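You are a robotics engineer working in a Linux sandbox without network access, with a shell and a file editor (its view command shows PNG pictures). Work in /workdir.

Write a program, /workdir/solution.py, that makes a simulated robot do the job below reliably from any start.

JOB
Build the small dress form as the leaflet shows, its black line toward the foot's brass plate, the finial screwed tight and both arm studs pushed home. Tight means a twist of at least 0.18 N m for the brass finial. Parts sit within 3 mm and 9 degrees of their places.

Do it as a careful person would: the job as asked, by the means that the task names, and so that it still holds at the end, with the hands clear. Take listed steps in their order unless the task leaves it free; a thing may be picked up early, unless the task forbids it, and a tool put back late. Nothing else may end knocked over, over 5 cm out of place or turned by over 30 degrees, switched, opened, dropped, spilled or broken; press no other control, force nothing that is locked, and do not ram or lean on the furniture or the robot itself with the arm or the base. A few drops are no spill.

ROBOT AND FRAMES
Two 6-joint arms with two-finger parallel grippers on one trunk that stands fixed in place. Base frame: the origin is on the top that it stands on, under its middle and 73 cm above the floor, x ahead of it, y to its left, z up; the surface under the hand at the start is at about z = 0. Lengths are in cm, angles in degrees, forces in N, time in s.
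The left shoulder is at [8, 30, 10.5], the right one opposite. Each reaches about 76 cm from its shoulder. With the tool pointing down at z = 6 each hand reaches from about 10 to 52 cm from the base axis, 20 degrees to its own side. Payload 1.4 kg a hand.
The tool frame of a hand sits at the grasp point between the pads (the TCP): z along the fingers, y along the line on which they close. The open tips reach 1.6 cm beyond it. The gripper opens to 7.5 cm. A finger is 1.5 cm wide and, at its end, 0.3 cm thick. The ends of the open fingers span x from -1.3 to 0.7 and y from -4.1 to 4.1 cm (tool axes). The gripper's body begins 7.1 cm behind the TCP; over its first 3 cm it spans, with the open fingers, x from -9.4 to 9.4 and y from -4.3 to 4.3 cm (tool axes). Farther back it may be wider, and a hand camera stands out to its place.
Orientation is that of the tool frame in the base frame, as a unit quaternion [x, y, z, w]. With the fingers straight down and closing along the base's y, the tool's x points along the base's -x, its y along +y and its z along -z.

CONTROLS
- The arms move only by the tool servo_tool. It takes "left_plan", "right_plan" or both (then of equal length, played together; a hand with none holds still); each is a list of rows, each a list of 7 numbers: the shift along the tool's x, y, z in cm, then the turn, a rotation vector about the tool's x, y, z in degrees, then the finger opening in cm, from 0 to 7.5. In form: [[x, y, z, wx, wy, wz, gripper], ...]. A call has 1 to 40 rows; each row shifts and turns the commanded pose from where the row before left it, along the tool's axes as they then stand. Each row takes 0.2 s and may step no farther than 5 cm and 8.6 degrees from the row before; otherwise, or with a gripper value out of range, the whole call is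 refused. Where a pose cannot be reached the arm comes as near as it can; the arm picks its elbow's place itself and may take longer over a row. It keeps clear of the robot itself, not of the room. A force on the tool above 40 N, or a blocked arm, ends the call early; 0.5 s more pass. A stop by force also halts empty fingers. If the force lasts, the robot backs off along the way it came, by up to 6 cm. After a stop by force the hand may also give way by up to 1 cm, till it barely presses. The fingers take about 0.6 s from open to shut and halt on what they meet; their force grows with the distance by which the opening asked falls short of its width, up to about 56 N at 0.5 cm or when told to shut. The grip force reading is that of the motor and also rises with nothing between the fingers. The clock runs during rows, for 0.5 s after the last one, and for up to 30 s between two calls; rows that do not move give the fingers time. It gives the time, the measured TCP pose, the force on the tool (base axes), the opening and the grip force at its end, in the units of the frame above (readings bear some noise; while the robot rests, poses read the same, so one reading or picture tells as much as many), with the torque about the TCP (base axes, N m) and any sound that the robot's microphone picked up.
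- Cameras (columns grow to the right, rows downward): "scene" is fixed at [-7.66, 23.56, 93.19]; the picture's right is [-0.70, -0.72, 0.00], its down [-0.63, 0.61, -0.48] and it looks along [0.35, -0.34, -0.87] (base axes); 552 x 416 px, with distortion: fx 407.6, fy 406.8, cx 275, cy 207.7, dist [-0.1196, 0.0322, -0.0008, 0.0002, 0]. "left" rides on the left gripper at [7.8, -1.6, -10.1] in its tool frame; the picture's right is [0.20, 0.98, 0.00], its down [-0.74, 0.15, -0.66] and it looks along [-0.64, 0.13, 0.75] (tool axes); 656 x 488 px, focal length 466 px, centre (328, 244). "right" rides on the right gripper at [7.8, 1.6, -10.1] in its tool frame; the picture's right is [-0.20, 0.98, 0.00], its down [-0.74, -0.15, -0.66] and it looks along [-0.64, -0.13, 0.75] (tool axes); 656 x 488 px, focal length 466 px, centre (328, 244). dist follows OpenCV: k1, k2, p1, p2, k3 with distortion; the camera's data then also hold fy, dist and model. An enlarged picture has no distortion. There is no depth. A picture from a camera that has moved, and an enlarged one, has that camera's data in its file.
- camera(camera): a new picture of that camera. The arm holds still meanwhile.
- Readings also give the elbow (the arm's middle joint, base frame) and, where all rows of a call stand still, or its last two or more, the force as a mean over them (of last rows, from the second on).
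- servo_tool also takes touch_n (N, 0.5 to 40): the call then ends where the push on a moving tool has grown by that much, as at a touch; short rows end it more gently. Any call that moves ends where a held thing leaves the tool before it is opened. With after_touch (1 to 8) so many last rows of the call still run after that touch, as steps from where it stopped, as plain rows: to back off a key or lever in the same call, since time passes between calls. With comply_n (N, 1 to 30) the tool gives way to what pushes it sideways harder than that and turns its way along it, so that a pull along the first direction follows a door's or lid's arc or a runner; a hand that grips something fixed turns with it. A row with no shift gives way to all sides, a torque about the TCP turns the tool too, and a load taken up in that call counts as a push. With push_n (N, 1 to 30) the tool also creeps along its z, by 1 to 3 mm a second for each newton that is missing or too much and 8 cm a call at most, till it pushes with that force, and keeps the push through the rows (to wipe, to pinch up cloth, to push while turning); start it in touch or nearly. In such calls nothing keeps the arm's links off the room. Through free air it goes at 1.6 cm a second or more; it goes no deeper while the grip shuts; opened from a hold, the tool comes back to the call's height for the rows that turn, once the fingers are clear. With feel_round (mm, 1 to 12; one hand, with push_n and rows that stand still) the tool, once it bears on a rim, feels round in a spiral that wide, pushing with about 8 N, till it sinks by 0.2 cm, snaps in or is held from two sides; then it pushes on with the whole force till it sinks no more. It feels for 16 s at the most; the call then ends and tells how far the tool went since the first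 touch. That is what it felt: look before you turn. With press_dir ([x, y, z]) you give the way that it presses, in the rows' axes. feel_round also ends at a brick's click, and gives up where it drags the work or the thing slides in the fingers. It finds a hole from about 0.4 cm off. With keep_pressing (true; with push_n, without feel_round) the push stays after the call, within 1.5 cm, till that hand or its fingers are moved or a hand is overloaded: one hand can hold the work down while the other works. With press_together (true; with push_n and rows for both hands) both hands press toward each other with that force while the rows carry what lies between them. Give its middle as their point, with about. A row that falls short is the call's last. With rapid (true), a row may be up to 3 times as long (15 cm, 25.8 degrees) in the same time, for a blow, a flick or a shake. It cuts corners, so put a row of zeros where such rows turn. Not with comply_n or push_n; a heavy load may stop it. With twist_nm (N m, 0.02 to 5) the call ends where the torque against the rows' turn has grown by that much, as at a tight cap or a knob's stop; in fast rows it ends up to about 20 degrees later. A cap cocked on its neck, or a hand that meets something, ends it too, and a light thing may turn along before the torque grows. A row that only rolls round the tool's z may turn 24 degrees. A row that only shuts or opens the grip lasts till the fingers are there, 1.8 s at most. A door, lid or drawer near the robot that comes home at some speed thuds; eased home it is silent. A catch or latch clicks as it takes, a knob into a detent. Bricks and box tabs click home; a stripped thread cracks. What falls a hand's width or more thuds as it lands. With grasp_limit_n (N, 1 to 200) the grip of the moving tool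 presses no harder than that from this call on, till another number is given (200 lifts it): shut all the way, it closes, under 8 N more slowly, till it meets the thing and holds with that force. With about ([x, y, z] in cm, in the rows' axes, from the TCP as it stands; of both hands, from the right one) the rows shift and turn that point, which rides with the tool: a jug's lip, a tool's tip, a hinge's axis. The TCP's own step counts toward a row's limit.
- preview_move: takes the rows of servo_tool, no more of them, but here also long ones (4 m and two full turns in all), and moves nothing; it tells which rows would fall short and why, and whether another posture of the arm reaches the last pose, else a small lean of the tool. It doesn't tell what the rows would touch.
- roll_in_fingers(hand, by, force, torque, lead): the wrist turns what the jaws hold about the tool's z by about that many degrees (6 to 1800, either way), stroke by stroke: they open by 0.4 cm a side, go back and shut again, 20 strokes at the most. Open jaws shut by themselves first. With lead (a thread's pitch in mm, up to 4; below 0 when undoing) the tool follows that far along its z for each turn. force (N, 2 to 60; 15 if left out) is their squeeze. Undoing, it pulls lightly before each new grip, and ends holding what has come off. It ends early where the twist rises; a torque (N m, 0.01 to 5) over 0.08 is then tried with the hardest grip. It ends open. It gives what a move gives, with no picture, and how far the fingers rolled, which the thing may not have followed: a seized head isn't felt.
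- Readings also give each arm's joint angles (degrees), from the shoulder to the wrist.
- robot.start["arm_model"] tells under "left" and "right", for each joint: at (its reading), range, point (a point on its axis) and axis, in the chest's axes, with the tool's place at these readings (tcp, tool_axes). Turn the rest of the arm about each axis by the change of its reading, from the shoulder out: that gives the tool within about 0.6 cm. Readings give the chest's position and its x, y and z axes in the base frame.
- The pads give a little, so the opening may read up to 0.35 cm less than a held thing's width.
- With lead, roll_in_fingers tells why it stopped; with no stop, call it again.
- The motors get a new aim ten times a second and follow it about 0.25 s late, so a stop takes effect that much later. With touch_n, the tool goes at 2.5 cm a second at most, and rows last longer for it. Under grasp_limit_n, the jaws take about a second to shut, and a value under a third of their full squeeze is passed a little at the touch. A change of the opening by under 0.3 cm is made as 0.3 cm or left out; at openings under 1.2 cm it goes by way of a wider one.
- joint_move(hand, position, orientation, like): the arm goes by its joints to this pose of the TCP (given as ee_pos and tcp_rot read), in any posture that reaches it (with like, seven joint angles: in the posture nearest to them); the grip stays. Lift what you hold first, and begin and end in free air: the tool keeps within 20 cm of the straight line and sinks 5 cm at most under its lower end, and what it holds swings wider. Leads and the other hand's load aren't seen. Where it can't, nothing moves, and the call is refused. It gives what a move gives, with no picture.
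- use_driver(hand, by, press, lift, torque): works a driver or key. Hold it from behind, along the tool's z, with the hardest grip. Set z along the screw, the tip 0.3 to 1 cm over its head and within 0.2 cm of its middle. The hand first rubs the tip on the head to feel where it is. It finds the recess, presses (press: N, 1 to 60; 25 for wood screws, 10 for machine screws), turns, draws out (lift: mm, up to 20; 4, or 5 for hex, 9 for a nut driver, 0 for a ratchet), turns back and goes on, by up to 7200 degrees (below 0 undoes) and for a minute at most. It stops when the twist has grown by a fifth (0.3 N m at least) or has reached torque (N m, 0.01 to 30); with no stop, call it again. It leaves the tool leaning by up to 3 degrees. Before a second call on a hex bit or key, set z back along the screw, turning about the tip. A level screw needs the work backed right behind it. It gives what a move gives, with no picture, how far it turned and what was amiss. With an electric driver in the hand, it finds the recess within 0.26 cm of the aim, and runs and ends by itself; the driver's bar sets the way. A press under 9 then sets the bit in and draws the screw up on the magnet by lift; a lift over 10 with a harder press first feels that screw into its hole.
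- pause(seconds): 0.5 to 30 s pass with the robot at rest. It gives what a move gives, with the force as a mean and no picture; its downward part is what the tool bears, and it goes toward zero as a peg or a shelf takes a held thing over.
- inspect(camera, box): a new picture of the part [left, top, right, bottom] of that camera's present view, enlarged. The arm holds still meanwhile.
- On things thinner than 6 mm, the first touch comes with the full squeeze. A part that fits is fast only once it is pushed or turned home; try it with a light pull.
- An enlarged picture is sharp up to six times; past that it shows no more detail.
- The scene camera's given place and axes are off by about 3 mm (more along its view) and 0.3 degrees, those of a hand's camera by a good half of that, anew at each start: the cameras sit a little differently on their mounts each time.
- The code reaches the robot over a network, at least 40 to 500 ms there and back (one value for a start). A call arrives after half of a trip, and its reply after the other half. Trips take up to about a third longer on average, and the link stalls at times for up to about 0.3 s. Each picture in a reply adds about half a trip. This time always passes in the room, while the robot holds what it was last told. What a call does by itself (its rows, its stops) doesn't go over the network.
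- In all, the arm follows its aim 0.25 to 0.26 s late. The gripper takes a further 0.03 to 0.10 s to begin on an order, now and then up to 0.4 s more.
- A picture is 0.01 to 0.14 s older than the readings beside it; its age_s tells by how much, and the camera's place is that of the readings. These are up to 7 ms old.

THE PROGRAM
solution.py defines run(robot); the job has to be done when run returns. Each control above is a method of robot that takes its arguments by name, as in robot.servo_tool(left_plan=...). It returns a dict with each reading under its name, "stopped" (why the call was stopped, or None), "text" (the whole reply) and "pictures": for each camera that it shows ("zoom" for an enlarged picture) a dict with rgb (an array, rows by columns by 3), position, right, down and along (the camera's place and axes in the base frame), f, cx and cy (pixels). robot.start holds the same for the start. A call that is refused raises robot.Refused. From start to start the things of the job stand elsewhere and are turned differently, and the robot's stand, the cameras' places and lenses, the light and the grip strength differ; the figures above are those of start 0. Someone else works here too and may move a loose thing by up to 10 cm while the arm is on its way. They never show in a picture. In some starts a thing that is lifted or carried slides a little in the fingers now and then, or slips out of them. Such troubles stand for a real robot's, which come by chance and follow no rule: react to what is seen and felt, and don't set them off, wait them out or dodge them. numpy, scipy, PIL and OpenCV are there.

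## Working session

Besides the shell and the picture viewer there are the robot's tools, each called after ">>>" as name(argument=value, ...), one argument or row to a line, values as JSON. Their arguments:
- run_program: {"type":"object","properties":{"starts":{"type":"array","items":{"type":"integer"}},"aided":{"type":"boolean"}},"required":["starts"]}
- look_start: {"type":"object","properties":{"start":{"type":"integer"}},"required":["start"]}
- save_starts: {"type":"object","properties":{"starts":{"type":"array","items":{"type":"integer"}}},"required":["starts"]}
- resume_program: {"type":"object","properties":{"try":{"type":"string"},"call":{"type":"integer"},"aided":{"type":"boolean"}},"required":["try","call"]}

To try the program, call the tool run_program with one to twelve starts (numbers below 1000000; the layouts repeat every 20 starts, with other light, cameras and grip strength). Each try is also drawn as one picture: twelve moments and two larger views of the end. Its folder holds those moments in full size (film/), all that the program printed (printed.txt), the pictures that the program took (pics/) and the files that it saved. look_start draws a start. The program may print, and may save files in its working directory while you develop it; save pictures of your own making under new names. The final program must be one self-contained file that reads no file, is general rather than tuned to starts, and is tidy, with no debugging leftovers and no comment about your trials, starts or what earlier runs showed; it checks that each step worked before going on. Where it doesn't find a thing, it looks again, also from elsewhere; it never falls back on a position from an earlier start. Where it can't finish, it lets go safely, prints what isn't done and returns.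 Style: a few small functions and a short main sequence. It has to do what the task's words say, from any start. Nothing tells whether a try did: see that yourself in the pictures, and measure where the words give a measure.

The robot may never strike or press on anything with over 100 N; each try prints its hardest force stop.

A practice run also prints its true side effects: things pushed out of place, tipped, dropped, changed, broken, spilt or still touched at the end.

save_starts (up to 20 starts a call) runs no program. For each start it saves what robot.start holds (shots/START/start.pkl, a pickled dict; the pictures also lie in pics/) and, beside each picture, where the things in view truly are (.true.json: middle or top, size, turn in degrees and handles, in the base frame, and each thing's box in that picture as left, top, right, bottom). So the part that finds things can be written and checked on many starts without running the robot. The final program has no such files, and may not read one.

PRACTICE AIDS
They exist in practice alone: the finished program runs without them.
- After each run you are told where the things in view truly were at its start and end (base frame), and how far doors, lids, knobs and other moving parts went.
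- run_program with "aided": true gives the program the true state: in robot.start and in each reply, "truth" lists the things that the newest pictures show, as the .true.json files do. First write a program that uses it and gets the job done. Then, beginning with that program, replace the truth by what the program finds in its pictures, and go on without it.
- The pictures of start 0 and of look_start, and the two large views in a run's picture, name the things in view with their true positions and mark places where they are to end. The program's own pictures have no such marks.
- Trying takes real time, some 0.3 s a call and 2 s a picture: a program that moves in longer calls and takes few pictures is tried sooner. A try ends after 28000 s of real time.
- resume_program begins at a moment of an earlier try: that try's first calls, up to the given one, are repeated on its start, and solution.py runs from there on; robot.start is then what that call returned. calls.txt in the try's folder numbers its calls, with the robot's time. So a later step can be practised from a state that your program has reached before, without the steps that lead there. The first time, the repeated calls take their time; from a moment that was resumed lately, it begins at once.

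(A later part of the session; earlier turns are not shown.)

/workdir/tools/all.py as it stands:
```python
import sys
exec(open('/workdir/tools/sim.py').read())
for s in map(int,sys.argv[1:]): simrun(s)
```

```bash
cd /workdir && cat src/hand.py src/plan.py
```

```text
# ---------------------------------------------------------------- taking and setting down

WEIGHTS = {"foot": 11.5, "column": 3.0, "hip": 0.8, "finial": 0.8}
NEAR = (0.8, 0.8, 0.2, 0.6, 0.6, 4)
IN_HAND = (0.5, 0.5, 0.3, 1.5, 1.5, 1.5)
Grip = namedtuple("Grip", "arm grasp opening cost")


class Lost(Trouble):
    """A thing is not where it was believed to be."""

    def __init__(self, name):
        super().__init__(f"the {name} is not where it was")
        self.name = name


def up(height):
    return pose(np.multiply.outer(height, [0, 0, 1]))


def backed(tool, distance=6.0):
    return tool @ up(-distance)


def nearby(view, place, turns=(0,), depths=(0, -0.8, 0.8)):
    """Guesses round a pose: nearer, farther and turned."""
    ray = (place[:3, 3] - view.eye) / np.linalg.norm(place[:3, 3] - view.eye)
    return [nudge(place, place[:3, 3], np.r_[depth * ray * [1, 1, 0], 0, 0, by]) for depth in depths for by in turns]


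def locate(arm, name, spread=NEAR):
    """Measure a thing's place with the hand's camera, together with what it sits on or carries."""
    view, group = arm.look(), company(arm.places, name)
    name = next(iter(group))
    before, rigid = arm.places[name], {name: np.eye(4)} if name == "foot" else group
    turns = (0,) if name in ROUND and pitch_of(before) < 45 else (0, -8, 8, -16, 16, -24, -32)[:7 if name == "foot" else 3]
    found = fit([view], joined(rigid), nearby(view, before, turns), 2, spread, rigid)
    dev_fit(view, name, found, joined(rigid), rigid)  #dev
    dev_log("locate", NF[0], name, found.score, found.seen, found.pose[:3, 3] - before[:3, 3], rotvec(found.pose @ inv(before)), quiet=True)  #dev
    if found.seen > 0.1 or not arm.held:
        if found.score + 0.1 * (name in DIM_EDGED) < 0.45:
            raise Lost(name)
        level = pose(found.pose[:3, 3], rot(2, rotvec(found.pose @ inv(before))[2]) @ before[:3, :3])
        arm.places.update({member: level @ at for member, at in group.items()})
    return view


def check_hold(arm):
    """Measure how the load sits in the fingers."""
    if arm.width < 0.5:
        raise Lost(arm.held)
    view = arm.look()
    tool = arm.tool_at(view.q)
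    found = fit([view], MESHES[arm.held], nearby(view, tool @ arm.hold, depths=(0, -0.4, 0.4)), 1, IN_HAND, (arm.held,))
    dev_fit(view, arm.held, found)  #dev
    dev_log("hold", NF[0], arm.held, found.score, found.seen, arm.width, found.pose[:3, 3] - (tool @ arm.hold)[:3, 3], rotvec(found.pose @ inv(tool @ arm.hold)), quiet=True)  #dev
    if found.score > 0.4:
        arm.hold = inv(tool) @ found.pose


def look_down_at(arm, name, tool):
    """Locate a thing from higher up than a flat grip would see it."""
    heading, point = np.degrees(np.arctan2(tool[1, 2], tool[0, 2])), arm.places[name][:3, 3] + [0, 0, 2]
    tools = np.array([backed(tool_pose(point, heading + by, tilt), distance)
                      for tilt in (40, 30, 20) for distance in (8, 11, 14) for by in (0, 15, -15)])
    for tool in tools[arm.fits(tools, room=1.5)][:1]:
        arm.travel(tool)
        locate(arm, name)


def close_on(grip, name):
    arm = grip.arm
    rest(arm.other)
    arm.jaws(grip.opening)
    if name == "column":
        look_down_at(arm, name, arm.places[name] @ grip.grasp)
    arm.travel(backed(arm.places[name] @ grip.grasp))
    locate(arm, name)
    tool = arm.places[name] @ grip.grasp
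    arm.settle(backed(tool, 3), backed(tool, 1.5), 0.35)
    arm.settle(backed(tool, 1.5), tool, 0.18)
    dev_log("at", (inv(tool) @ arm.tool)[:3, 3], rotvec(inv(tool) @ arm.tool), arm.bias, quiet=True)  #dev
    shut_on(arm, name)
    arm.hold[1, 3] = inv(grip.grasp)[1, 3]


def shut_on(arm, name):
    arm.jaws(0)
    dev_log("shut", name, arm.width, quiet=True)  #dev
    arm.held, arm.hold, arm.weight = name, inv(arm.tool) @ arm.places.pop(name), WEIGHTS.get(name, 0.3)
    arm.force[2] = -arm.weight


def pin_holder(arm, keep_off):
    """Press the holder to the table with shut fingertips, if that can be done clear of the other hand's poses."""
    x, y, heading, tilt = RANDOM.uniform((-4, -5, 0, -25), (4, 5, 360, 48), (4000, 4)).T
    tools = arm.places["holder"] @ backed(tool_pose(np.c_[x, y, np.full(len(x), 0.6)], heading, tilt), 1.6)
    costs = strain(arm, up(np.array([1, 5])) @ tools[:, None], 0, ()) + np.abs(tilt) / 50
    good = np.flatnonzero(costs < np.inf)
    for tool in keep_off:
        apart = arm.apart(arm.joints(tools[good])[0], arm.other.joints(tool)[0], 0)
        costs[good] += np.where(apart > 2, 6 / apart.clip(1, 8), np.inf)
    dev_log("pin", costs.min(), (costs < np.inf).sum(), quiet=True)  #dev
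    if costs.min() < np.inf:
        tool = tools[costs.argmin()]
        arm.jaws(0)
        arm.travel(up(5) @ tool)
        arm.go((up(1) @ tool, 0, 4))
        arm.trim()
        arm.go((tool, 0, 3), (tool, (0, 0, -8), 6))


def unpin(arm):
    if arm.force[2] < 0:
        arm.go((arm.aim, 0, 5), (up(5) @ arm.aim, 0, 5))
        rest(arm)


def draw_out(grip, name):
    """Ease a part out of the holder, and see that the light holder does not come along."""
    arm, length = grip.arm, 2.0 if name == "column" else 1.6
    racked = company(arm.places, name)[name]
    for attempt in range(8):
        close_on(grip, name)
        seat = arm.places["holder"] @ RACKED[name]
        axis = arm.places["holder"][:3, :3] @ RACKED[name][:3, 2].round()
        pivot = seat[:3, 3] + axis
        level = nudge(arm.aim, pivot, np.r_[0, 0, 0, np.degrees(np.cross(seat[:3, 2], axis))])
        free = pose((length + 1.3) * axis) @ level
        rocks = (2, 3, 4.5)[attempt % 3] * np.array([(0, 0), (1, 0), (0, 1), (-1, 0), (0, -1), (0, 0)]) @ seat[:3, :2].T
        first = [(nudge(level, pivot, np.r_[0.24 * k * axis, rock]), (0, 0, -1), 3) for k, rock in enumerate(rocks)]
        if attempt:
            pin_holder(arm.other, [level, free])
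        for legs, wanted in ((first, 0.3), ([(free, 0, 8)], length + 0.1)):
            arm.go(*legs)
            locate(arm, "holder", IN_HAND)
            drawn = (inv(arm.places["holder"] @ RACKED[name]) @ arm.tool @ arm.hold)[2, 3]
            dev_log("drawn", drawn, arm.places["holder"][:3, 3], quiet=True)  #dev
            if drawn < wanted:
                break
        else:
            return unpin(arm.other)
        arm.go((level, 0, 6))
        arm.places["holder"] = seat @ inv(RACKED[name])
        let_go(arm, grip.opening, arm.places["holder"] @ racked)
        unpin(arm.other)
        arm.go((backed(arm.aim), 0, 5))
    raise Trouble(f"the {name} does not come out of the holder")


def take(grip, name):
    arm = grip.arm
    if "holder" in company(arm.places, name):
        draw_out(grip, name)
    else:
        close_on(grip, name)
    arm.go((up(1) @ arm.aim, 0, 4), (up(3.5 if name == "column" else 6) @ arm.aim, 0, 5))
    check_hold(arm)


def let_go(arm, opening, place):
    arm.go((arm.aim, (0, 0, -arm.weight), 2))
    arm.jaws(opening)
    arm.places[arm.held] = place
    arm.force[2] += arm.weight
    arm.held, arm.weight = None, 0.0


def set_down(grip, place):
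    arm, name = grip.arm, grip.arm.held
    tool = place @ inv(arm.hold)
    arm.travel(up(6) @ tool)
    arm.go((up(1.5) @ tool, 0, 4))
    arm.trim()
    arm.go((tool, 0, 4), (up(-0.1) @ tool, (0, 0, -arm.weight - 1), 3))
    let_go(arm, grip.opening, settled(name, arm.tool @ arm.hold))
    arm.go((backed(tool), 0, 5))
    locate(arm, name)


def outlook(arm, name, point, awkward, keep_off=()):
    """The cost and posture of the best place for a hand's camera to see a point on a thing.

    awkward rates the directions of sight; keep_off holds tool poses that the other arm is going to take."""
    azimuth, dip, roll, distance = RANDOM.uniform((0, 10, 0, 20), (360, 60, 360, 44), (8000, 4)).T
    sights = rot(2, azimuth) @ rot(1, 90 + dip)
    cameras = pose(point - sights[:, :, 2] * distance[:, None], sights @ rot(2, roll) @ rot(0, -14))
    q, reach = arm.joints(cameras @ inv(arm.mount))
    cost = awkward(sights[:, :, 2]) + np.abs(dip - 32) / 20 + distance / 12 + np.abs(q - arm.posture).max(1) / 200
    good = np.flatnonzero((reach > 8) & (cost < 10))
    good = good[arm.room(q[good], 7.5, alone=True) > 3]
    for tool in keep_off:
        good = good[arm.apart(q[good], arm.other.joints(tool)[0], 7.5) > 7]
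    for k in good[np.argsort(cost[good])]:
        if not behind_things(arm.places, cameras[k, :3, 3], point[None], company(arm.places, name))[0]:
            return cost[k], q[k]
    return np.inf, None


def vantage(arms, *wish):
    """Take the hand with the best outlook there; returns its arm, or None if neither has one."""
    cost, q, arm = min(((*outlook(arm, *wish), arm) for arm in arms), key=lambda option: option[0])
    dev_log("NO vantage" if q is None else "vantage", arm.hand, wish[0], cost, q, quiet=True)  #dev
    if q is None:
        return None
    if arm.other in arms:
        rest(arm.other)
    arm.travel(arm.tool_at(q))
    arm.jaws(7.5)
    return arm


def watching(worker, mouth, tools):
    """The wish to see a mouth on the form across the line of sight of the hand that works there in these poses."""
    point = apply(mouth, [0, 0, 1])[0]
    along = unit(point - (tools[0] @ worker.mount)[:3, 3])
    return "foot", point, lambda sights: 3 * np.abs(sights @ along) + 6 * (sights @ mouth[:3, 2]).clip(0), tools


def find_line(cell, name):
    """Look at a slice's long side until it is clear where its black line is; returns whether it is."""
    for _ in range(4):
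        place = cell.places[name]
        arm = vantage(cell.arms, name, place[:3, 3] + [0, 0, 1], lambda sights: 14 * (1 - np.abs(sights @ place[:3, 1]))**2)
        if not arm:
            break
        view = locate(arm, name)
        place = cell.places[name]
        turned = place @ pose([0, 2 * BLOCKS[name][0][1], 0], rot(2, 180))
        front_shows = apply(inv(place), view.eye)[0, 1] < 0
        vote = line_vote(view, name, place) if front_shows else -line_vote(view, name, turned)
        dev_log("line", name, front_shows, vote, OPT[-1:] and OPT[-1][0][0], quiet=vote > 0)  #dev
        if vote > 0:
            return True
        if vote < 0:
            cell.places[name] = turned
    return False


def triangulate(views, places, point, least=0.36, through=()):
    """How some things have moved together, from several views, each trusted across its line of sight to a point."""
    mesh, guess = joined({name: pose(-point) @ place for name, place in places.items()}), pose(point)
    stiffness, pull = np.diag(1 / np.square(IN_HAND)), np.zeros(6)
    for whole in views:
        view = copy(whole)
        view.blocked = lambda eye, points, skip: whole.blocked(eye, points, skip) | (cdist(points, [point])[:, 0] > 8)
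        found = fit([view], mesh, nearby(view, guess, depths=(0, -0.7, 0.7)), 1.6, IN_HAND, (*places, *through))
        step = np.r_[found.pose[:3, 3] - point, rotvec(found.pose)]
        dev_fit(view, next(iter(places)), found, mesh, (*places, *through))  #dev
        dev_log("  tri", NF[0], next(iter(places)), found.score, found.seen, step, quiet=True)  #dev
        if found.score > least:
            along = np.outer(*[unit(point - view.eye)] * 2)
            trust = block_diag((np.eye(3) - along) / 0.05**2 + along / 0.5**2, (np.eye(3) - along) / 2**2 + along / 0.6**2)
            stiffness, pull = stiffness + trust, pull + trust @ step
    if not pull.any():
        raise Lost(next(iter(places)))
    return nudge(np.eye(4), point, np.linalg.solve(stiffness, pull))


def stack(places):
    """The column with what is on it, or the bare foot."""
    return {name: places[name] for name in list(company(places, "foot"))[1:] or ["foot"]}


def tie(view, places):
    """Correct a view's camera by where it shows things whose places are trusted."""
    point = next(iter(places.values()))[:3, 3]
    view.camera = pose(point - apply(triangulate([view], places, point), point)[0]) @ view.camera


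def both_views(arm):
    """Views through both hands' cameras, tied together by the load, whose hold is measured anew."""
    if arm.width < 0.5:
        raise Lost(arm.held)
    own, other, load = arm.look(), arm.other.look(), arm.tool @ arm.hold
    load = triangulate([own], {arm.held: load}, load[:3, 3]) @ load
    arm.hold = inv(arm.tool) @ load
    with suppress(Lost):
        tie(other, {arm.held: load})
    return own, other


def line_up(arm, mouth):
    """Where a mouth on the form really is."""
    return triangulate(both_views(arm), stack(arm.places), mouth[:3, 3], 0.32) @ mouth


# ---------------------------------------------------------------- choosing grips and spots

GRIP_HEIGHTS = {"foot": 3.4, "stem": 2.6, "finial": 2.4, "hip": 2.2, "bust": 2.1, "rib": 2.2, "hem plate": 1.72,
                "neck plate": 1.72}
PIN = 1.6
# A stud as it lies: the origin under its head, x along its pin and z up.
LYING = pose([0, 0, PIN], np.array([[0, 0, -1], [0, -1, 0], [-1, 0, 0]]))


def grasp_of(name, heading, tilt, lean=0, behind=0.0, height=None):
    """A tool pose in a thing's frame, with the pads across its middle or some way behind that."""
    height = height or GRIP_HEIGHTS.get(name, 1.9) + (BLOCKS[name][0][3] + 1) * abs(np.sin(np.radians(lean)))
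    back = rot(2, heading)[:, 0] * (behind + np.sin(np.radians(tilt)))
    return tool_pose([0, BLOCKS[name][0][1], height] - back, heading, tilt, lean)


def stud_grasp(heading, tilt):
    """A grasp of a lying stud's head with the fingers kept behind its underside."""
    tool = tool_pose([0, 0, 0], heading, tilt)
    outline = apply(tool, np.vstack([np.linspace((0.63, 0, 1.5), (0.74, 0, -1.35)),
                                     np.linspace((-0.45, 0, 1.5), (-2.72, 0, -1.35))]))
    height = -apply(tool, [0.1, 0, 1.5])[0, 2] - 0.1 - 0.6 * np.cos(np.radians(tilt))
    ahead = outline[outline[:, 2] + height < 1.3, 0].max()
    return LYING @ pose([-ahead - 0.3, 0, height]) @ tool


def stud_grips(arm, heading, tilt, cost):
    """A grasp of a stud, rolled more or less about its axis."""
    return [Grip(arm, pose(rotation=rot(2, roll)) @ stud_grasp(heading, tilt), 4.5, cost + abs(roll) / 100)
            for roll in range(-45, 46, 15)]


def headings_of(name):
    return range(0, 360, 30 if name in ROUND else 180 if name in SLICES else 90)


def opening_for(name):
    return 6.0 if name == "foot" else min(2 * BLOCKS[name][0][3] + 2.5, 7.5)


def table_grips(cell, name):
    pitch = pitch_of(settled(name, cell.places[name]))
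    if pitch > PITCHES[name][0] + 45:
        frame = inv(resting(name, (0, 0, 0), 0, pitch))
        return [Grip(arm, frame @ grasp_of(name, heading, tilt, height=height), opening_for(name) + 0.5, 1)
                for arm in cell.arms for heading in (0, 180)
                for tilt, height in ((0, 1.9), (20, 1.8), (35, 1.7), (46, 1.65), (-25, 1.8))]
    if name in STUDS:
        return [grip for arm in cell.arms for slant in ((0, 56), (0, 45), (0, 30), (0, 12), (180, -22), (180, -5), (180, 12))
                for grip in stud_grips(arm, *slant, 1)]
    slants = [(tilt, 0) for tilt in (0, 20, 40, -25)]
    if name in (*LINED, "finial"):
        slants += [(tilt, lean) for tilt in (0, 35) for lean in (-8, 8)]
    return [Grip(arm, grasp_of(name, heading, tilt, lean), opening_for(name), 1 + abs(tilt) / 100 + abs(lean) / 6)
            for arm in cell.arms for heading in headings_of(name) for tilt, lean in slants]


def strain(arm, tools, opening, skip, least=0.3):
    """How awkward each row of tool poses is; infinite where one is out of reach or meets something."""
    q, reach = arm.joints(tools)
    reach, room = reach.min(1), np.zeros(len(tools))
    good = reach > 4
    if good.any():
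        room[good] = arm.room(q[good].reshape(-1, 6), opening, skip, low=True, alone=True).reshape(good.sum(), -1).min(1)
    return np.where(room > least, (1 - reach / 15).clip(0) + (1 - reach / 90) / 10 + (1 - room / 1.5).clip(0), np.inf)


def grip_cost(grip, name, places):
    tools = places @ grip.grasp
    stages = np.stack([tools, backed(tools, 3), backed(tools), up(6) @ tools], 1)
    return grip.cost + strain(grip.arm, stages, grip.opening, (name,))


def taking_costs(cell, name, places):
    return np.min([grip_cost(grip, name, places) for grip in table_grips(cell, name)], 0)


def taking_cost(cell, name):
    return taking_costs(cell, name, cell.places[name][None])[0]


def on_top(cell, points):
    """Whether points lie well inside the part of the table that the things themselves stood on."""
    return np.array([cv2.pointPolygonTest(cell.top, tuple(point[:2]), True) > 3 for point in points])


def free_spots(cell, name, pitch, count=250):
    spots = np.c_[RANDOM.uniform((12, -50), (50, 50), (4000, 2)), np.zeros(4000)]
    spots = spots[on_top(cell, spots)]
    spots = spots[free_space(cell.places, spots, (name,)) > max(BLOCKS[name][0][2], 2.5) + 1.5][:count]
    return resting(name, spots, RANDOM.uniform(0, 360, len(spots)), pitch)


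def next_move(cell, name, spots, ends):
    """The grip and spot that begin the easiest way over the table to a spot with a low end cost.

    The first spot is where the thing stands; None means that it had best stay there."""
    grips = table_grips(cell, name)
    costs, remaining = np.array([grip_cost(grip, name, spots) for grip in grips]) / 2, ends
    for _ in range(4):
        onward = (costs + remaining)[:, 1:]
        remaining = np.minimum(ends, (costs + onward.min(1, keepdims=True)).min(0))
    if np.isinf(remaining[0]):
        raise Trouble(f"no way to take the {name}")
    best = (costs[:, 0] + onward.min(1)).argmin()
    dev_log("move", name, grips[best].arm.hand, grips[best].cost, remaining[0], ends[0], spots[1 + onward[best].argmin()][:2, 3], quiet=True)  #dev
    return (grips[best], spots[1 + onward[best].argmin()]) if remaining[0] < ends[0] else None


def best_drag(cell, name):
    """The easiest way to slide a thing to where it can be taken: its cost, the arm, its pose and the shift."""
    place, (_, _, length, _, _, _, _), top = cell.places[name], BLOCKS[name][0], BLOCKS[name][-1][6]
    shifts = np.array([far * rot(2, way)[:, 0] for far in (5, 9, 13, 18) for way in range(0, 360, 15)])
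    path = place[:3, 3] + shifts[:, None] * np.linspace(0, 1, 10)[:, None]
    clear = free_space(cell.places, path, (name,))
    shifts = shifts[(clear.min(1) > min(clear[0, 0] - 0.2, length + 0.5)) & on_top(cell, path[:, -1])]
    best = np.inf, None, None, None
    if len(shifts):
        ends = taking_costs(cell, name, pose(shifts) @ place) + np.linalg.norm(shifts, axis=1) / 40
        heading, tilt = np.mgrid[0:360:15, -30:51:10].reshape(2, -1)
        tools = backed(tool_pose(place[:3, 3] + [0, 0, top - 0.2], heading, tilt), 1.6)
        for shift, end in zip(shifts[ends.argsort()[:6]], np.sort(ends)):
            for arm in cell.arms:
                stages = np.stack([backed(tools), tools, pose(shift / 2) @ tools, pose(shift) @ backed(tools, 0.1)], 1)
                costs = end + strain(arm, stages, 0, (name,)) + np.abs(tilt) / 60
                best = min(best, (costs.min(), arm, tools[costs.argmin()], shift), key=lambda option: option[0])
    return best


def drag(cell, name):
    """Slide a thing out of an awkward corner with shut fingertips in its hole; returns whether that was done."""
    upright_with_hole = name in LOOSE[:-1] and pitch_of(cell.places[name]) < 45
    awkward = taking_cost(cell, name) if upright_with_hole else 0
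    cost, arm, tool, shift = best_drag(cell, name) if awkward > 2.6 else (np.inf,) * 4
    if not cost < awkward + 0.5:
        return False
    dev_log("drag", name, arm.hand, awkward, cost, shift, quiet=True)  #dev
    before = cell.places[name]
    rest(arm.other)
    arm.jaws(0)
    arm.travel(backed(tool))
    locate(arm, name)
    tool = pose((cell.places[name] - before)[:3, 3]) @ tool
    arm.settle(backed(tool, 3), up(0.7) @ tool, 0.18)
    arm.go((tool, 0, 3), (tool, (0, 0, -3), 3), (pose(shift) @ tool, (0, 0, -3), 24))
    cell.places[name] = pose((arm.tool - tool)[:3, 3] * [1, 1, 0]) @ cell.places[name]
    arm.go((up(1) @ arm.aim, 0, 5), (up(1) @ backed(arm.aim, 5), 0, 5))
    locate(arm, name)
    return True


def bring(cell, name, end_cost, targets=()):
    """Hand a thing over the table until its place has a low end cost."""
    for _ in range(7):
        place = cell.places[name]
        spots = np.array([place, *targets, *free_spots(cell, name, pitch_of(settled(name, place)))])
        ends = end_cost(spots)
        if ends[0] < ends.min() + 1:
            return
        if not drag(cell, name):
            move = next_move(cell, name, spots, ends)
            if move is None:
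                return
            take(move[0], name)
            set_down(*move)
    raise Trouble(f"the {name} does not get to a good place")


def look_over(cell, name):
    """See from close by, across its axis, which way up a fallen thing has come to rest."""
    place = cell.places[name]
    arm = vantage(cell.arms, name, middle_of(name, place), lambda sights: 4 * np.abs(sights @ place[:3, 2]))
    if arm:
        view = arm.look()
        fits = [identify(view, name, MESHES[name], middle_of(name, place), pitch) for pitch in PITCHES[name]]
        found = max(fits, key=lambda found: found.score)
        dev_fit(view, name, found)  #dev
        dev_log("look over", NF[0], name, np.array([f.score for f in fits]), truly(cell, name) if RAW else "", quiet=True)  #dev
        if found.score < 0.4:
            raise Lost(name)
        cell.places[name] = settled(name, found.pose)
    return pitch_of(cell.places[name])


def stand_up(cell, name):
    """Turn a fallen thing over, most of a quarter turn at a time; it tips the rest of the way by itself."""
    for _ in range(5):
        pitch = look_over(cell, name)
        if pitch < PITCHES[name][0] + 45:
            return cell.fallen.discard(name)
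        if name in LINED:
            break
        leaning = [spot for by in (68, 78) for spot in free_spots(cell, name, pitch - by, 300)]
        bring(cell, name, lambda spots: np.where(pitch_of(spots) < pitch - 60, pitch_of(spots) / 30, np.inf), leaning)
    raise Trouble(f"the {name} has fallen over and cannot be stood up")
```

```bash
cd /workdir && cat src/job.py src/stud.py; cat /tmp/a.txt /tmp/b.txt | cut -c1-200; pgrep -af all.py
```

```text
# ---------------------------------------------------------------- fitting parts together

SWUNG = ("hem plate", "hip", "waist")
SWING = up(1.2) @ pose(rotation=rot(1, -11)) @ up(-1.2)


def mate(arm, mouth, inward, side, lean=(10, 9), begin=(0.5, 0.4), play=0.0, push=3.5, shove=2.0):
    """Start a square peg in its slot: lean one corner in, slide it into the slot's corner and straighten.

    inward is 1 when the arm holds the peg and -1 when it holds the slot; play is how far the other part gives."""
    corner = inward * np.array(side)
    leaning = np.multiply(lean, [-side[1], side[0]])

    def leg(slide, share, height, down, across=(0, 0), twist=0.0, rows=3):
        tool = mouth @ pose([*(slide * corner), height], turn([*(share * leaning), twist])) @ inv(arm.hold)
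        force = mouth[:3, :3] @ [*(shove * corner * across), -push * down]
        return tool, np.r_[force, np.cross(tool[:3, :3] @ arm.hold[:3, 3], force) / 100], rows

    near, far = -np.array(begin), play + 0.3
    arm.settle(leg(near, 1, 2 - inward / 2, 0)[0], leg(near, 1, 1.15 - 0.55 * inward, 0)[0])
    for legs in ([leg(near, 1, 0, 0, rows=5), leg(near, 1, 0, 1, rows=2)],
                 [leg(far, 1, -0.1, 1, (0.7, 0.7), rows=8)],
                 [leg(far, 1, -0.2, 1, (1, 0), 3), leg(far, 1, -0.3, 1, (0, 1), -3), leg(far, 1, -0.3, 1, (0.4, 0.4))],
                 [leg(play, 0.4, -0.4, 1, (0.3, 0.3), 2), leg(play / 2, 0, -0.7, 1, twist=-2), leg(0, 0, -1.4, 1)]):
        arm.go(*legs)
        dev_log("  mate", (inv(mouth) @ arm.tool @ arm.hold)[:3, 3], rotvec(inv(mouth) @ arm.tool @ arm.hold), quiet=True)  #dev
    return -(inv(mouth) @ arm.tool @ arm.hold)[2, 3]


def corners_in_reach(arm, mouth, grasp):
    """The corners toward which the arm can lean a part over a mouth, easiest first, with its poses and room to spare."""
    sides = np.array([(1, 1), (-1, -1), (1, -1), (-1, 1)])
    leaning = mouth @ pose([0, 0, 1], turn(11 * np.c_[-sides[:, 1], sides[:, 0], np.zeros(4)])) @ grasp
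    reach = arm.joints(leaning)[1]
    order = np.argsort(-reach)[:max((reach > 6).sum(), 1)]
    return sides[order], [mouth @ up(2) @ grasp, *leaning[order]], reach.max()


def join(arm, mouth, inward, **how):
    """Line the load up with a thing's mouth and start it there, trying each corner in turn."""
    hover = mouth @ up(2 - inward / 2) @ inv(arm.hold)
    rest(arm.other)
    arm.travel(up(1.5) @ hover)
    sides, tools, _ = corners_in_reach(arm, mouth, inv(arm.hold))
    dev_log("join", arm.hand, arm.held, sides.tolist(), _, quiet=True)  #dev
    vantage([arm.other], *watching(arm, mouth, tools))
    for attempt in range(10):
        arm.go((hover, 0, 5))
        found = line_up(arm, mouth)
        started = mate(arm, found, inward, sides[attempt % len(sides)], **how) > 0.7
        if arm.held == "neck plate":
            found = line_up(arm, mouth)
            started = (found - arm.tool @ arm.hold)[2, 3] > 0.27
            dev_log("plate depth", (found - arm.tool @ arm.hold)[2, 3], quiet=True)  #dev
        if started:
            dev_log("joined", arm.held, attempt, quiet=True)  #dev
            return found
    raise Trouble(f"the {arm.held} does not go on")


def swing_back(arm):
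    """Let the threaded part pivot in a light grip, so that the gripper's body will pass beside the column."""
    arm.jaws(0, 10)
    arm.go((arm.aim @ SWING, 0, 8))
    arm.hold = inv(SWING) @ arm.hold


def lower(arm, seat, push=3.0):
    """Slide the load down to its seat, rocking it where it binds."""
    before = np.inf
    for attempt in range(12):
        height = (arm.tool @ arm.hold - seat)[2, 3]
        dev_log("  lower", (inv(seat) @ arm.tool @ arm.hold)[:3, 3], rotvec(inv(seat) @ arm.tool @ arm.hold), quiet=True)  #dev
        if height < 0.7 and before <= 4:
            return
        goal, rock = max(height - 4, 0), 2.5 * (height > before - 0.5)
        ways = [(rock, 0, 0), (0, rock, rock), (-rock, 0, 0), (0, -rock, -rock)] * bool(rock) + [(0, 0, 0)]
        force = (0, 0, -push if goal == 0 else -1)
        arm.go(*[(seat @ pose([0, 0, goal], turn(way)) @ inv(arm.hold), force, 3 if rock else 8) for way in ways])
        before = height
    raise Trouble(f"the {arm.held} does not slide down to its seat")


def symmetries(name):
    step = 360 if name in (*LINED, *STUDS) else 15 if name in ROUND else 180
    return pose(rotation=rot(2, np.arange(0, 360, step)))


def build_grips(cell, name, foot, thorough=True):
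    """The grips with which an arm can put a part on the form; thorough also asks how well the other arm could watch."""
    if name == "column":
        slants = [(tilt, 0, height) for tilt, height in ((58, 4.6), (58, 7), (66, 6.5), (66, 9), (76, 9), (76, 12))]
        stages, opening = [1.4, 3.4, 9], 4.5
    else:
        slants = [(55, 0, 3.3) if name == "stem" else (45, 0.15 if "plate" in name else 0.3, None)]
        stages, opening = [SEATS[name], (SEATS[name] + 26) / 2, 26, 29.5], opening_for(name)
    grips, mouth = [], foot @ up(3.38 if name == "column" else 25.4)
    for arm in cell.arms:
        for rank, (tilt, behind, height) in enumerate(slants):
            grasps = np.array([grasp_of(name, heading, tilt, 0, behind, height) for heading in headings_of(name)])
            tools = foot @ up(np.array(stages)) @ grasps[:, None]
            if name in SWUNG:
                tools[:, :2] = tools[:, :2] @ SWING
            costs = strain(arm, np.concatenate([tools, backed(tools[:, :1], 4)], 1), opening, ("foot", *SEATS))
            if name in ROUND:
                costs[costs.argsort()[1:]] = np.inf
            for grasp, cost in zip(grasps[costs < np.inf], costs[costs < np.inf]):
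                _, leaning, spare = corners_in_reach(arm, mouth, grasp)
                watched = outlook(arm.other, *watching(arm, mouth, leaning))[0] if thorough else 0
                cost += max(1 - spare / 20, 0) + np.clip(watched - 4, 0, 6) / 2
                grips.append(Grip(arm, grasp, opening, 2 * cost + rank / 2))
    return grips


def fetch(cell, name, grips=None):
    """Take a part with a grip for building, after handing it over the table to where that is possible."""
    for arm in cell.arms:
        if arm.held == name:
            return arm
    turns, grips = symmetries(name), grips or build_grips(cell, name, cell.places["foot"])
    if not grips:
        raise Trouble(f"no arm can put the {name} on the form")

    def costs(spots):
        places = (spots[:, None] @ turns).reshape(-1, 4, 4)
        return np.array([grip_cost(grip, name, places).reshape(len(spots), -1) for grip in grips])

    for _ in range(2):
        sure = name not in LINED or find_line(cell, name)
        bring(cell, name, lambda spots: costs(spots).min((0, 2)))
        if sure:
            break
    else:
        raise Trouble(f"cannot make out the black line of the {name}")
    here = costs(cell.places[name][None])[:, 0]
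    grip, by = np.unravel_index(here.argmin(), here.shape)
    cell.places[name] = cell.places[name] @ turns[by]
    take(grips[grip], name)
    checkpoint(cell, "took " + name)  #dev
    return grips[grip].arm


def seat_load(arm, seat, opening):
    """Lower the load to its seat and let go; take hold again if the camera shows it hanging above."""
    name, place = arm.held, arm.places["foot"] @ up(SEATS[arm.held])
    for _ in range(3):
        lower(arm, seat)
        let_go(arm, opening, place)
        arm.go((backed(arm.aim, 4), 0, 5))
        view = arm.look()
        found = fit([view], MESHES[name], [seat], 1.5, (0.25, 0.25, 0.6, 1.5, 1.5, 3), (name,))
        dev_fit(view, name, found)  #dev
        dev_log("seated", NF[0], name, found.score, (found.pose - seat)[:3, 3], quiet=True)  #dev
        if found.score < 0.45 or (found.pose - seat)[2, 3] < 0.8:
            return
        arm.go((backed(arm.aim, -4), 0, 5))
        arm.places[name] = found.pose
        shut_on(arm, name)
    raise Trouble(f"the {name} does not stay on its seat")


def set_column(cell):
    if "column" in company(cell.places, "foot"):
        return
    arm = fetch(cell, "column")
    mouth = join(arm, cell.places["foot"] @ up(3.38), 1)
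    seat_load(arm, pose(mouth[:3, 3], rot(2, heading_of(mouth))) @ up(SEATS["column"] - 3.38), 4.5)


def thread(cell, name):
    if name in company(cell.places, "foot"):
        return
    arm, foot = fetch(cell, name), cell.places["foot"]
    begin = (0.35, 0.3) if name in ROUND else (0.3, 0.12)
    mouth = join(arm, foot @ up(25.4), -1, lean=(9, 7), begin=begin, play=1.2, push=3, shove=1.2)
    seat = pose([*foot[:2, 3], mouth[2, 3] - 25.4 + SEATS[name]], foot[:3, :3])
    rest(arm.other)
    if name in SWUNG:
        lower(arm, up(21 - SEATS[name]) @ seat, 0)
        swing_back(arm)
    seat_load(arm, seat, opening_for(name))


# ---------------------------------------------------------------- the finial

TIGHT = 0.26
BEARING = (0, 0, -6)


def orbit_of(arm, place):
    """Grasps of the finial all round its axis, as far as the arm gets in one clockwise sweep."""
    radial = np.degrees(np.arctan2(*(place[:3, 3] - BASE[arm.hand])[1::-1])) - heading_of(place)
    grasps = np.array([grasp_of("finial", radial + by, 62, behind=-0.7, height=1.9) for by in range(70, -71, -5)])
    good = arm.fits(place @ grasps, spare=12, opening=5.5, skip=tuple(SEATS), alone=True)
    runs = np.split(np.arange(len(good)), np.flatnonzero(np.diff(good)) + 1)
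    return grasps[max(runs, key=lambda run: good[run].sum())] if good.any() else grasps[:0]


def start_finial(cell):
    """Set the finial on the column's thread and give it the first turn."""
    arm, top = fetch(cell, "finial"), cell.places["foot"] @ up(26.7)

    def at(tip, height, by=0):
        return tip @ pose([0, 0, height], rot(2, by)) @ inv(arm.hold)

    turns = np.arange(-60, 61, 5)
    turns = turns[arm.joints(at(top, 1.3, turns))[1] > 8]
    rest(arm.other)
    arm.travel(at(top, 2.5))
    vantage([arm.other], *watching(arm, top, at(top, 0, [0, turns[0], turns[-1]])))
    for attempt in range(8):
        arm.go((at(top, 0.8), 0, 5))
        tip = line_up(arm, top)
        arm.settle(at(tip, 1.3, turns[-1]), at(tip, 0.35, turns[-1]), 0.1)
        arm.go((at(tip, -0.3, turns[-1]), 0, 4), *[(at(tip, -0.4, by), (0, 0, -3.5), 2) for by in turns[::-1]])
        tip = line_up(arm, top)
        miss = (inv(tip) @ arm.tool @ arm.hold)[:3, 3]
        dev_log("finial on", miss, quiet=True)  #dev
        if miss[2] < -0.3 and np.hypot(*miss[:2]) < 0.3:
            let_go(arm, 5.5, top @ up(-0.5))
            arm.go((backed(arm.aim, 3), 0, 4))
            return
        arm.go((up(1.3) @ arm.aim, 0, 4))
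    raise Trouble("the finial does not take the thread")


def go_to_finial(cell):
    """Bring the better placed hand round the finial, to the end of its sweep; returns the arm and the sweep's grasps."""
    finial = cell.places["finial"]
    arm = max(cell.arms, key=lambda arm: len(orbit_of(arm, finial)))
    grasps = orbit_of(arm, finial)
    rest(arm.other)
    arm.jaws(5.5)
    arm.travel(up(2) @ finial @ backed(grasps[len(grasps) // 2], 2))
    arm.go(*[(finial @ grasp, 0, 1) for grasp in grasps[len(grasps) // 2:]])
    return arm, grasps


def sweep_back(arm, finial, grasps):
    """Go back round the finial with open fingers; returns its place as seen from both ends of the sweep."""
    first = arm.look()
    arm.go(*[(finial @ grasp, 0, 1) for grasp in grasps[::-1]])
    moved = triangulate([first, arm.look()], {"finial": finial}, finial[:3, 3])
    return pose((moved @ finial)[:3, 3], finial[:3, :3])


def screw_in(cell, arm, axis, grasps):
    """One clockwise stroke, bearing down to keep the foot still; at each halt, the twist beyond the free thread's."""
    arm.settle(up(0.5) @ axis @ grasps[0], axis @ grasps[0], 0.3)
    arm.jaws(0)
    arm.go((arm.aim, BEARING, 3))
    at, gain = 0, 0
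    while at < len(grasps) - 1:
        part = axis @ grasps[at + 1:at + (3 if gain > 0.1 else 7)]
        arm.go(*[(tool, BEARING, 1) for tool in part], (part[-1], BEARING, 3))
        at, twist = at + len(part), arm.reply[arm.hand + "_moment"][2]
        gain = twist - np.median([free for near, free in cell.twists[:36] if abs(near - at) < 5] or 0.1)
        cell.twists.append((at, twist))
        yield gain


def tighten_finial(cell):
    """Screw the finial down until the twist is well above what is asked, or so high that the whole foot turns."""
    arm, grasps = go_to_finial(cell)
    axis, front = cell.places["finial"], -cell.places["foot"][:3, 1]
    watch = "foot", apply(cell.places["foot"], [0, -2, 2])[0], lambda sights: 2 + 2 * sights @ front
    watcher = vantage([arm.other], *watch, axis @ grasps[::3])

    def foot_heading():
        if watcher:
            locate(watcher, "foot")
        return heading_of(cell.places["foot"])

    heading, gains, tight = foot_heading(), [0, 0], False
    for _ in range(700 // len(grasps)):
        axis = sweep_back(arm, axis, grasps)
        n = len(gains)  #dev
        for gain in screw_in(cell, arm, axis, grasps):
            gains.append(gain)
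            steady = np.mean(gains[-3:])
            tight = steady > TIGHT or gain > TIGHT + 0.09 or steady > 0.15 and wrap(foot_heading() - heading) < -5
            if tight:
                break
        dev_log("stroke", axis[:3, 3], np.array(gains[n:]), cell.twists[-1][1], arm.width, truly(cell, "foot") if RAW and (tight or gain > 0.1) else "", quiet=True)  #dev
        arm.go((nudge(arm.aim, axis[:3, 3], np.array([0, 0, 0, 0, 0, 4.0 * tight])), 0, 3))
        arm.jaws(5.5)
        if tight:
            foot_heading()
            cell.places["finial"] = cell.places["foot"] @ up(SEATS["finial"])
            return arm.go((backed(arm.aim, 3), 0, 4))
    raise Trouble("the finial does not come tight")


# ---------------------------------------------------------------- the arm studs

STUD_LEAN = 12
SPINS = np.arange(-60, 61, 10)
# Ways to work a stud in: down, aside and lean.
WIGGLE = [(0, 0, (0, -6)), (0, 0, (5, -2)), (0, 0, (-5, -2)), (-0.4, 0, (0, -2)), (0, 0.5, (0, -2)),
          (0, -0.5, (0, -2)), (0, 0, (0, -2))]
PRESSERS = np.array([pose([0, 0, PIN + 0.25 + abs(slant) / 100], rot(2, roll) @ rot(1, 180 - slant)) @ pose([-0.1, 0, -1.55])
                     for roll in range(0, 360, 6) for slant in range(-24, 25, 4)])


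def stud_holes(cell):
    """Each stud's hole; the first is on the left arm's side."""
    return dict(zip(STUDS[::-1], sorted(cell.places["shoulder"] @ STUD_HOLES, key=lambda hole: -hole[1, 3])))


def spin_costs(arm, hole, grasp):
    """How awkward it is to start a stud with a grasp, for each turn of the hand about the hole's axis."""
    leaning = hole @ pose([(0, 0, -1.6), (0, 0, -1), (0, 0, 3), (-2.5, 0, 3)], rot(1, [-6, STUD_LEAN, 0, 0]))
    tools = leaning @ (pose(rotation=rot(2, SPINS)) @ grasp)[:, None]
    return 2 * strain(arm, tools, 3.5, ("shoulder", "bust", "neck", *STUDS)) + np.abs(SPINS) / 200


def starting_grips(cell, hole):
    return [grip for arm in cell.arms for tilt in (56, 45, 32)
            for grip in stud_grips(arm, 0, tilt, spin_costs(arm, hole, stud_grasp(0, tilt)).min())]


def bare_hole(views, hole):
    """Where the views that face a stud hole show it; None if they show no hole."""
    views = [view for view in views if unit(view.eye - hole[:3, 3]) @ hole[:3, 2] > 0.4]
    with suppress(Lost):
        return pose((triangulate(views, {"hole": hole}, hole[:3, 3], 0.68, (*SEATS, *STUDS)) @ hole)[:3, 3], hole[:3, :3])


def sight_hole(arm, hole):
    """Look past the stud in the hand at its hole."""
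    tool = hole @ up(2.5) @ inv(arm.hold)
    arm.go((pose(2.5 * (tool @ arm.mount)[:3, 1]) @ tool, 0, 6))
    views = both_views(arm)
    with suppress(Lost):
        hole = pose((triangulate(views, stack(arm.places), hole[:3, 3]) @ hole)[:3, 3], hole[:3, :3])
    seen = bare_hole(views[:1], hole)
    return hole if seen is None else seen


def start_stud(cell, name, hole):
    """Get a stud far enough into its hole to stay: lean it, slide it down over the hole and work it in."""
    arm = fetch(cell, name, starting_grips(cell, hole))
    arm.hold = arm.hold @ pose(rotation=rot(2, -SPINS[spin_costs(arm, hole, inv(arm.hold)).argmin()]))

    def leg(height, down=0.0, side=0.0, lean=(0, 0), push=0.0, rows=4):
        return mouth @ pose([down, side, height], turn([*lean, 0])) @ inv(arm.hold), -push * mouth[:3, 2], rows

    def caught():
        heights = []
        for down in (1, -1):
            arm.go(leg(-1.3, down, 0, (0, -2), 1.5, 7))
            heights.append((arm.tool @ arm.hold - mouth)[2, 3])
        dev_log("caught", np.array(heights), true_studs(cell), quiet=True)  #dev
        return np.ptp(heights) < 0.55 and abs(np.mean(heights) - 0.1) < 0.5

    mouth = hole
    rest(arm.other)
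    arm.travel(leg(3, -2)[0])
    vantage([arm.other], *watching(arm, hole, [leg(3, -2)[0], leg(-1.8)[0], leg(1, lean=(0, STUD_LEAN))[0]]))
    for aside in (0, 0, 0.2, -0.2, 0, 0.4, -0.4, 0):
        mouth, leaning = sight_hole(arm, hole) @ pose([0, aside, 0]), (0, STUD_LEAN)
        arm.settle(leg(1.5, -0.5, 0, leaning)[0], leg(0.6, -0.5, 0, leaning)[0])
        dev_log("hole", (inv(hole) @ mouth)[:3, 3], true_studs(cell), quiet=True)  #dev
        mouth = mouth @ up(-(inv(hole) @ mouth)[2, 3])
        arm.go(leg(-1, -0.5, 0, leaning, 1, 7), leg(-1.1, 0.8, 0, leaning, 1.5, 9),
               leg(-1.3, 0.4, 0, (3, 6), 1.5), leg(-1.5, 0.1, 0, (-3, 0), 2))
        wiggle = [leg(-1.8, *way, 3) for way in WIGGLE]
        arm.go(*wiggle)
        dev_log("stud pushed", (inv(mouth) @ arm.tool @ arm.hold)[:3, 3], true_studs(cell), quiet=True)  #dev
        if caught() or caught():
            arm.go(*wiggle, leg(-1.3, -0.1, 0, (0, -2), 0.5))
            arm.go((arm.tool, 0, 3))
            let_go(arm, 3.5, hole @ up(-0.4))
            return arm.go((pose(3.5 * hole[:3, 2]) @ arm.aim, 0, 6))
        arm.go(leg(2, rows=6))
    raise Trouble(f"{name} does not go into its hole")


def best_presser(arm, hole):
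    """The grip in line with a hole under which the arm's joints bend least when it presses."""
    tools = hole @ up(np.array([-2.6, 3.6])) @ PRESSERS[:, None]
    q, reach = arm.joints(tools)
    good = np.flatnonzero(reach.min(1) > 6)
    moved = forward(arm.hand, q[good, :1] + 0.01 * np.eye(7, 6, -1)) @ [0, 0, 1.6, 1]
    levers = (moved[:, 1:] - moved[:, :1]) @ hole[:, 2] / np.radians(0.01)
    costs = (levers**2 / arm.GAINS).sum(1) / 10 + (1 - reach[good].min(1) / 15).clip(0)
    for k in np.argsort(costs)[:10]:
        if strain(arm, tools[good[k], None], 3.6, ("shoulder", "bust", *STUDS))[0] < np.inf:
            return Grip(arm, PRESSERS[good[k]], 3.6, costs[k])
    return Grip(arm, None, 0, np.inf)


def sight_stud(arm, name, stud, hole):
    """Where a stud sits in its hole, or with no name where one would sit if it were sunk flush."""
    view, face = arm.look(), stud @ up(PIN + 0.25)
    bare = bare_hole([view], hole if name else face)
    if bare is None and name:
        moved = triangulate([view], {name: stud}, face[:3, 3], 0, SEATS)
        return pose((moved @ face - face)[:3, 3]) @ stud
    if name:
        arm.places[name] = settled(name, hole @ up(4))
        raise Lost(name)
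    return stud if bare is None else bare @ up(-PIN - 0.25)


def face_hole(arm, hole, name):
    """Bring a hand before the stud in a hole, or shut before the bare hole; returns its poses at the touch and at the end."""
    home, grip = hole @ up(-PIN if name else -PIN - 0.25), best_presser(arm, hole)
    if grip.grasp is None:
        raise Trouble(f"the {arm.hand} hand cannot press on the form's side")
    stud = arm.places.get(name, home)
    arm.jaws(grip.opening if name else 0)
    arm.travel(hole @ up(3.6) @ grip.grasp)
    for distance in (3, 2):
        arm.go((stud @ up(distance) @ grip.grasp, 0, 4))
        stud = sight_stud(arm, name, stud, hole)
    arm.settle(stud @ up(1.7) @ grip.grasp, stud @ up(0 if name else 0.6) @ grip.grasp)
    return stud @ grip.grasp, stud @ up((inv(stud) @ home)[2, 3]) @ grip.grasp


def press_studs(cell, force):
    """Squeeze the form between both hands, which pushes the studs in it home."""
    holes = list(stud_holes(cell).values())
    names = [name if name in company(cell.places, "foot") else None for name in stud_holes(cell)]
    rest(cell.right)
    hands = [(arm, hole[:3, 2], *face_hole(arm, hole, name)) for arm, hole, name in zip(cell.arms, holes, names)]
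    for arm in cell.arms:
        arm.jaws(0)
    for step, share in enumerate((*np.linspace(0, 1, 11), *np.linspace(0.87, 0, 8))):
        for arm, outward, touch, home in hands[::(-1)**step]:
            arm.go((between(touch, home, [min(step / 6, 1)])[0], -force * share * outward, 3))
        dev_log("press", share, [((arm.tool - home)[:3, 3] @ holes[0][:3, :3], round(arm.reply[arm.hand + "_contact_force"] @ outward)) for arm, outward, touch, home in hands], quiet=True)  #dev
    for arm, name in zip(cell.arms, names):
        if name:
            arm.jaws(3.6)
    for arm, outward, _, home in hands:
        arm.go((pose(5 * outward) @ home, 0, 6))


def crown(places):
    """The dark and the brass part on top of the form."""
    return {name: places[name] for name in ("neck plate", "finial")}


def stands_out(cell, name):
    """How far a stud is from home, as seen from the form's front or back."""
    home = stud_holes(cell)[name] @ up(-PIN)
    arm = vantage(cell.arms, "foot", home[:3, 3] + [0, 0, 2], lambda sights: 9 * np.abs(sights @ home[:3, 2] + 0.1))
    if not arm:
        raise Trouble(f"no place to look at {name} from")
    view = arm.look()
    tie(view, crown(cell.places))
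    spread = (*(0.08 + 0.8 * np.abs(home[:3, 2])), 2, 2, 2)
    found = fit([view], MESHES[name], [home @ up(0.4)], 1.2, spread, (name,))
    dev_fit(view, name, found)  #dev
    dev_log("stands out", NF[0], name, found.score, (inv(home) @ found.pose)[:3, 3], true_studs(cell), quiet=True)  #dev
    if found.score < 0.35:
        raise Trouble(f"cannot see how far {name} is in")
    return (inv(home) @ found.pose)[2, 3]


def fit_stud(cell, name):
    hole = stud_holes(cell)[name]
    if name not in company(cell.places, "foot"):
        start_stud(cell, name, hole)
    for force in (29, 34, 37):
        press_studs(cell, force)
        left = stands_out(cell, name)
        cell.places[name] = hole @ up(min(left, 1.2) * (left > 0.4) - PIN)
        if left <= 0.4:
            return
    raise Trouble(f"{name} does not go home")
0 ['site 6.85 [26. -2.] -78.00', 'pin inf 0', 'pin inf 0'] moves hem stem foot hem waist rib bust shoulder stud stud t 1623 cpu [3] 178
   11 push stud 1 home FAIL no free way for the left arm ['fit_stud', 'start_stud', 'vantage', 'travel', 'route']
   11 push stud 1 home FAIL no free way for the left arm ['fit_stud', 'start_stud', 'vantage', 'travel', 'route']
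   11 push stud 1 home FAIL no free way for the left arm ['fit_stud', 'start_stud', 'vantage', 'travel', 'route']
11 ['site 6.62 [20.  0.] -72.00', 'pin 3.16 32'] moves neck finial foot hip waist rib finial t 1114 cpu [2] 220
8506 timeout 1500 python3 -u tools/all.py 0 1 2 3 4 5 7 8 9 10
8507 timeout 1500 python3 -u tools/all.py 11 12 13 14 15 16 17 18 19
```

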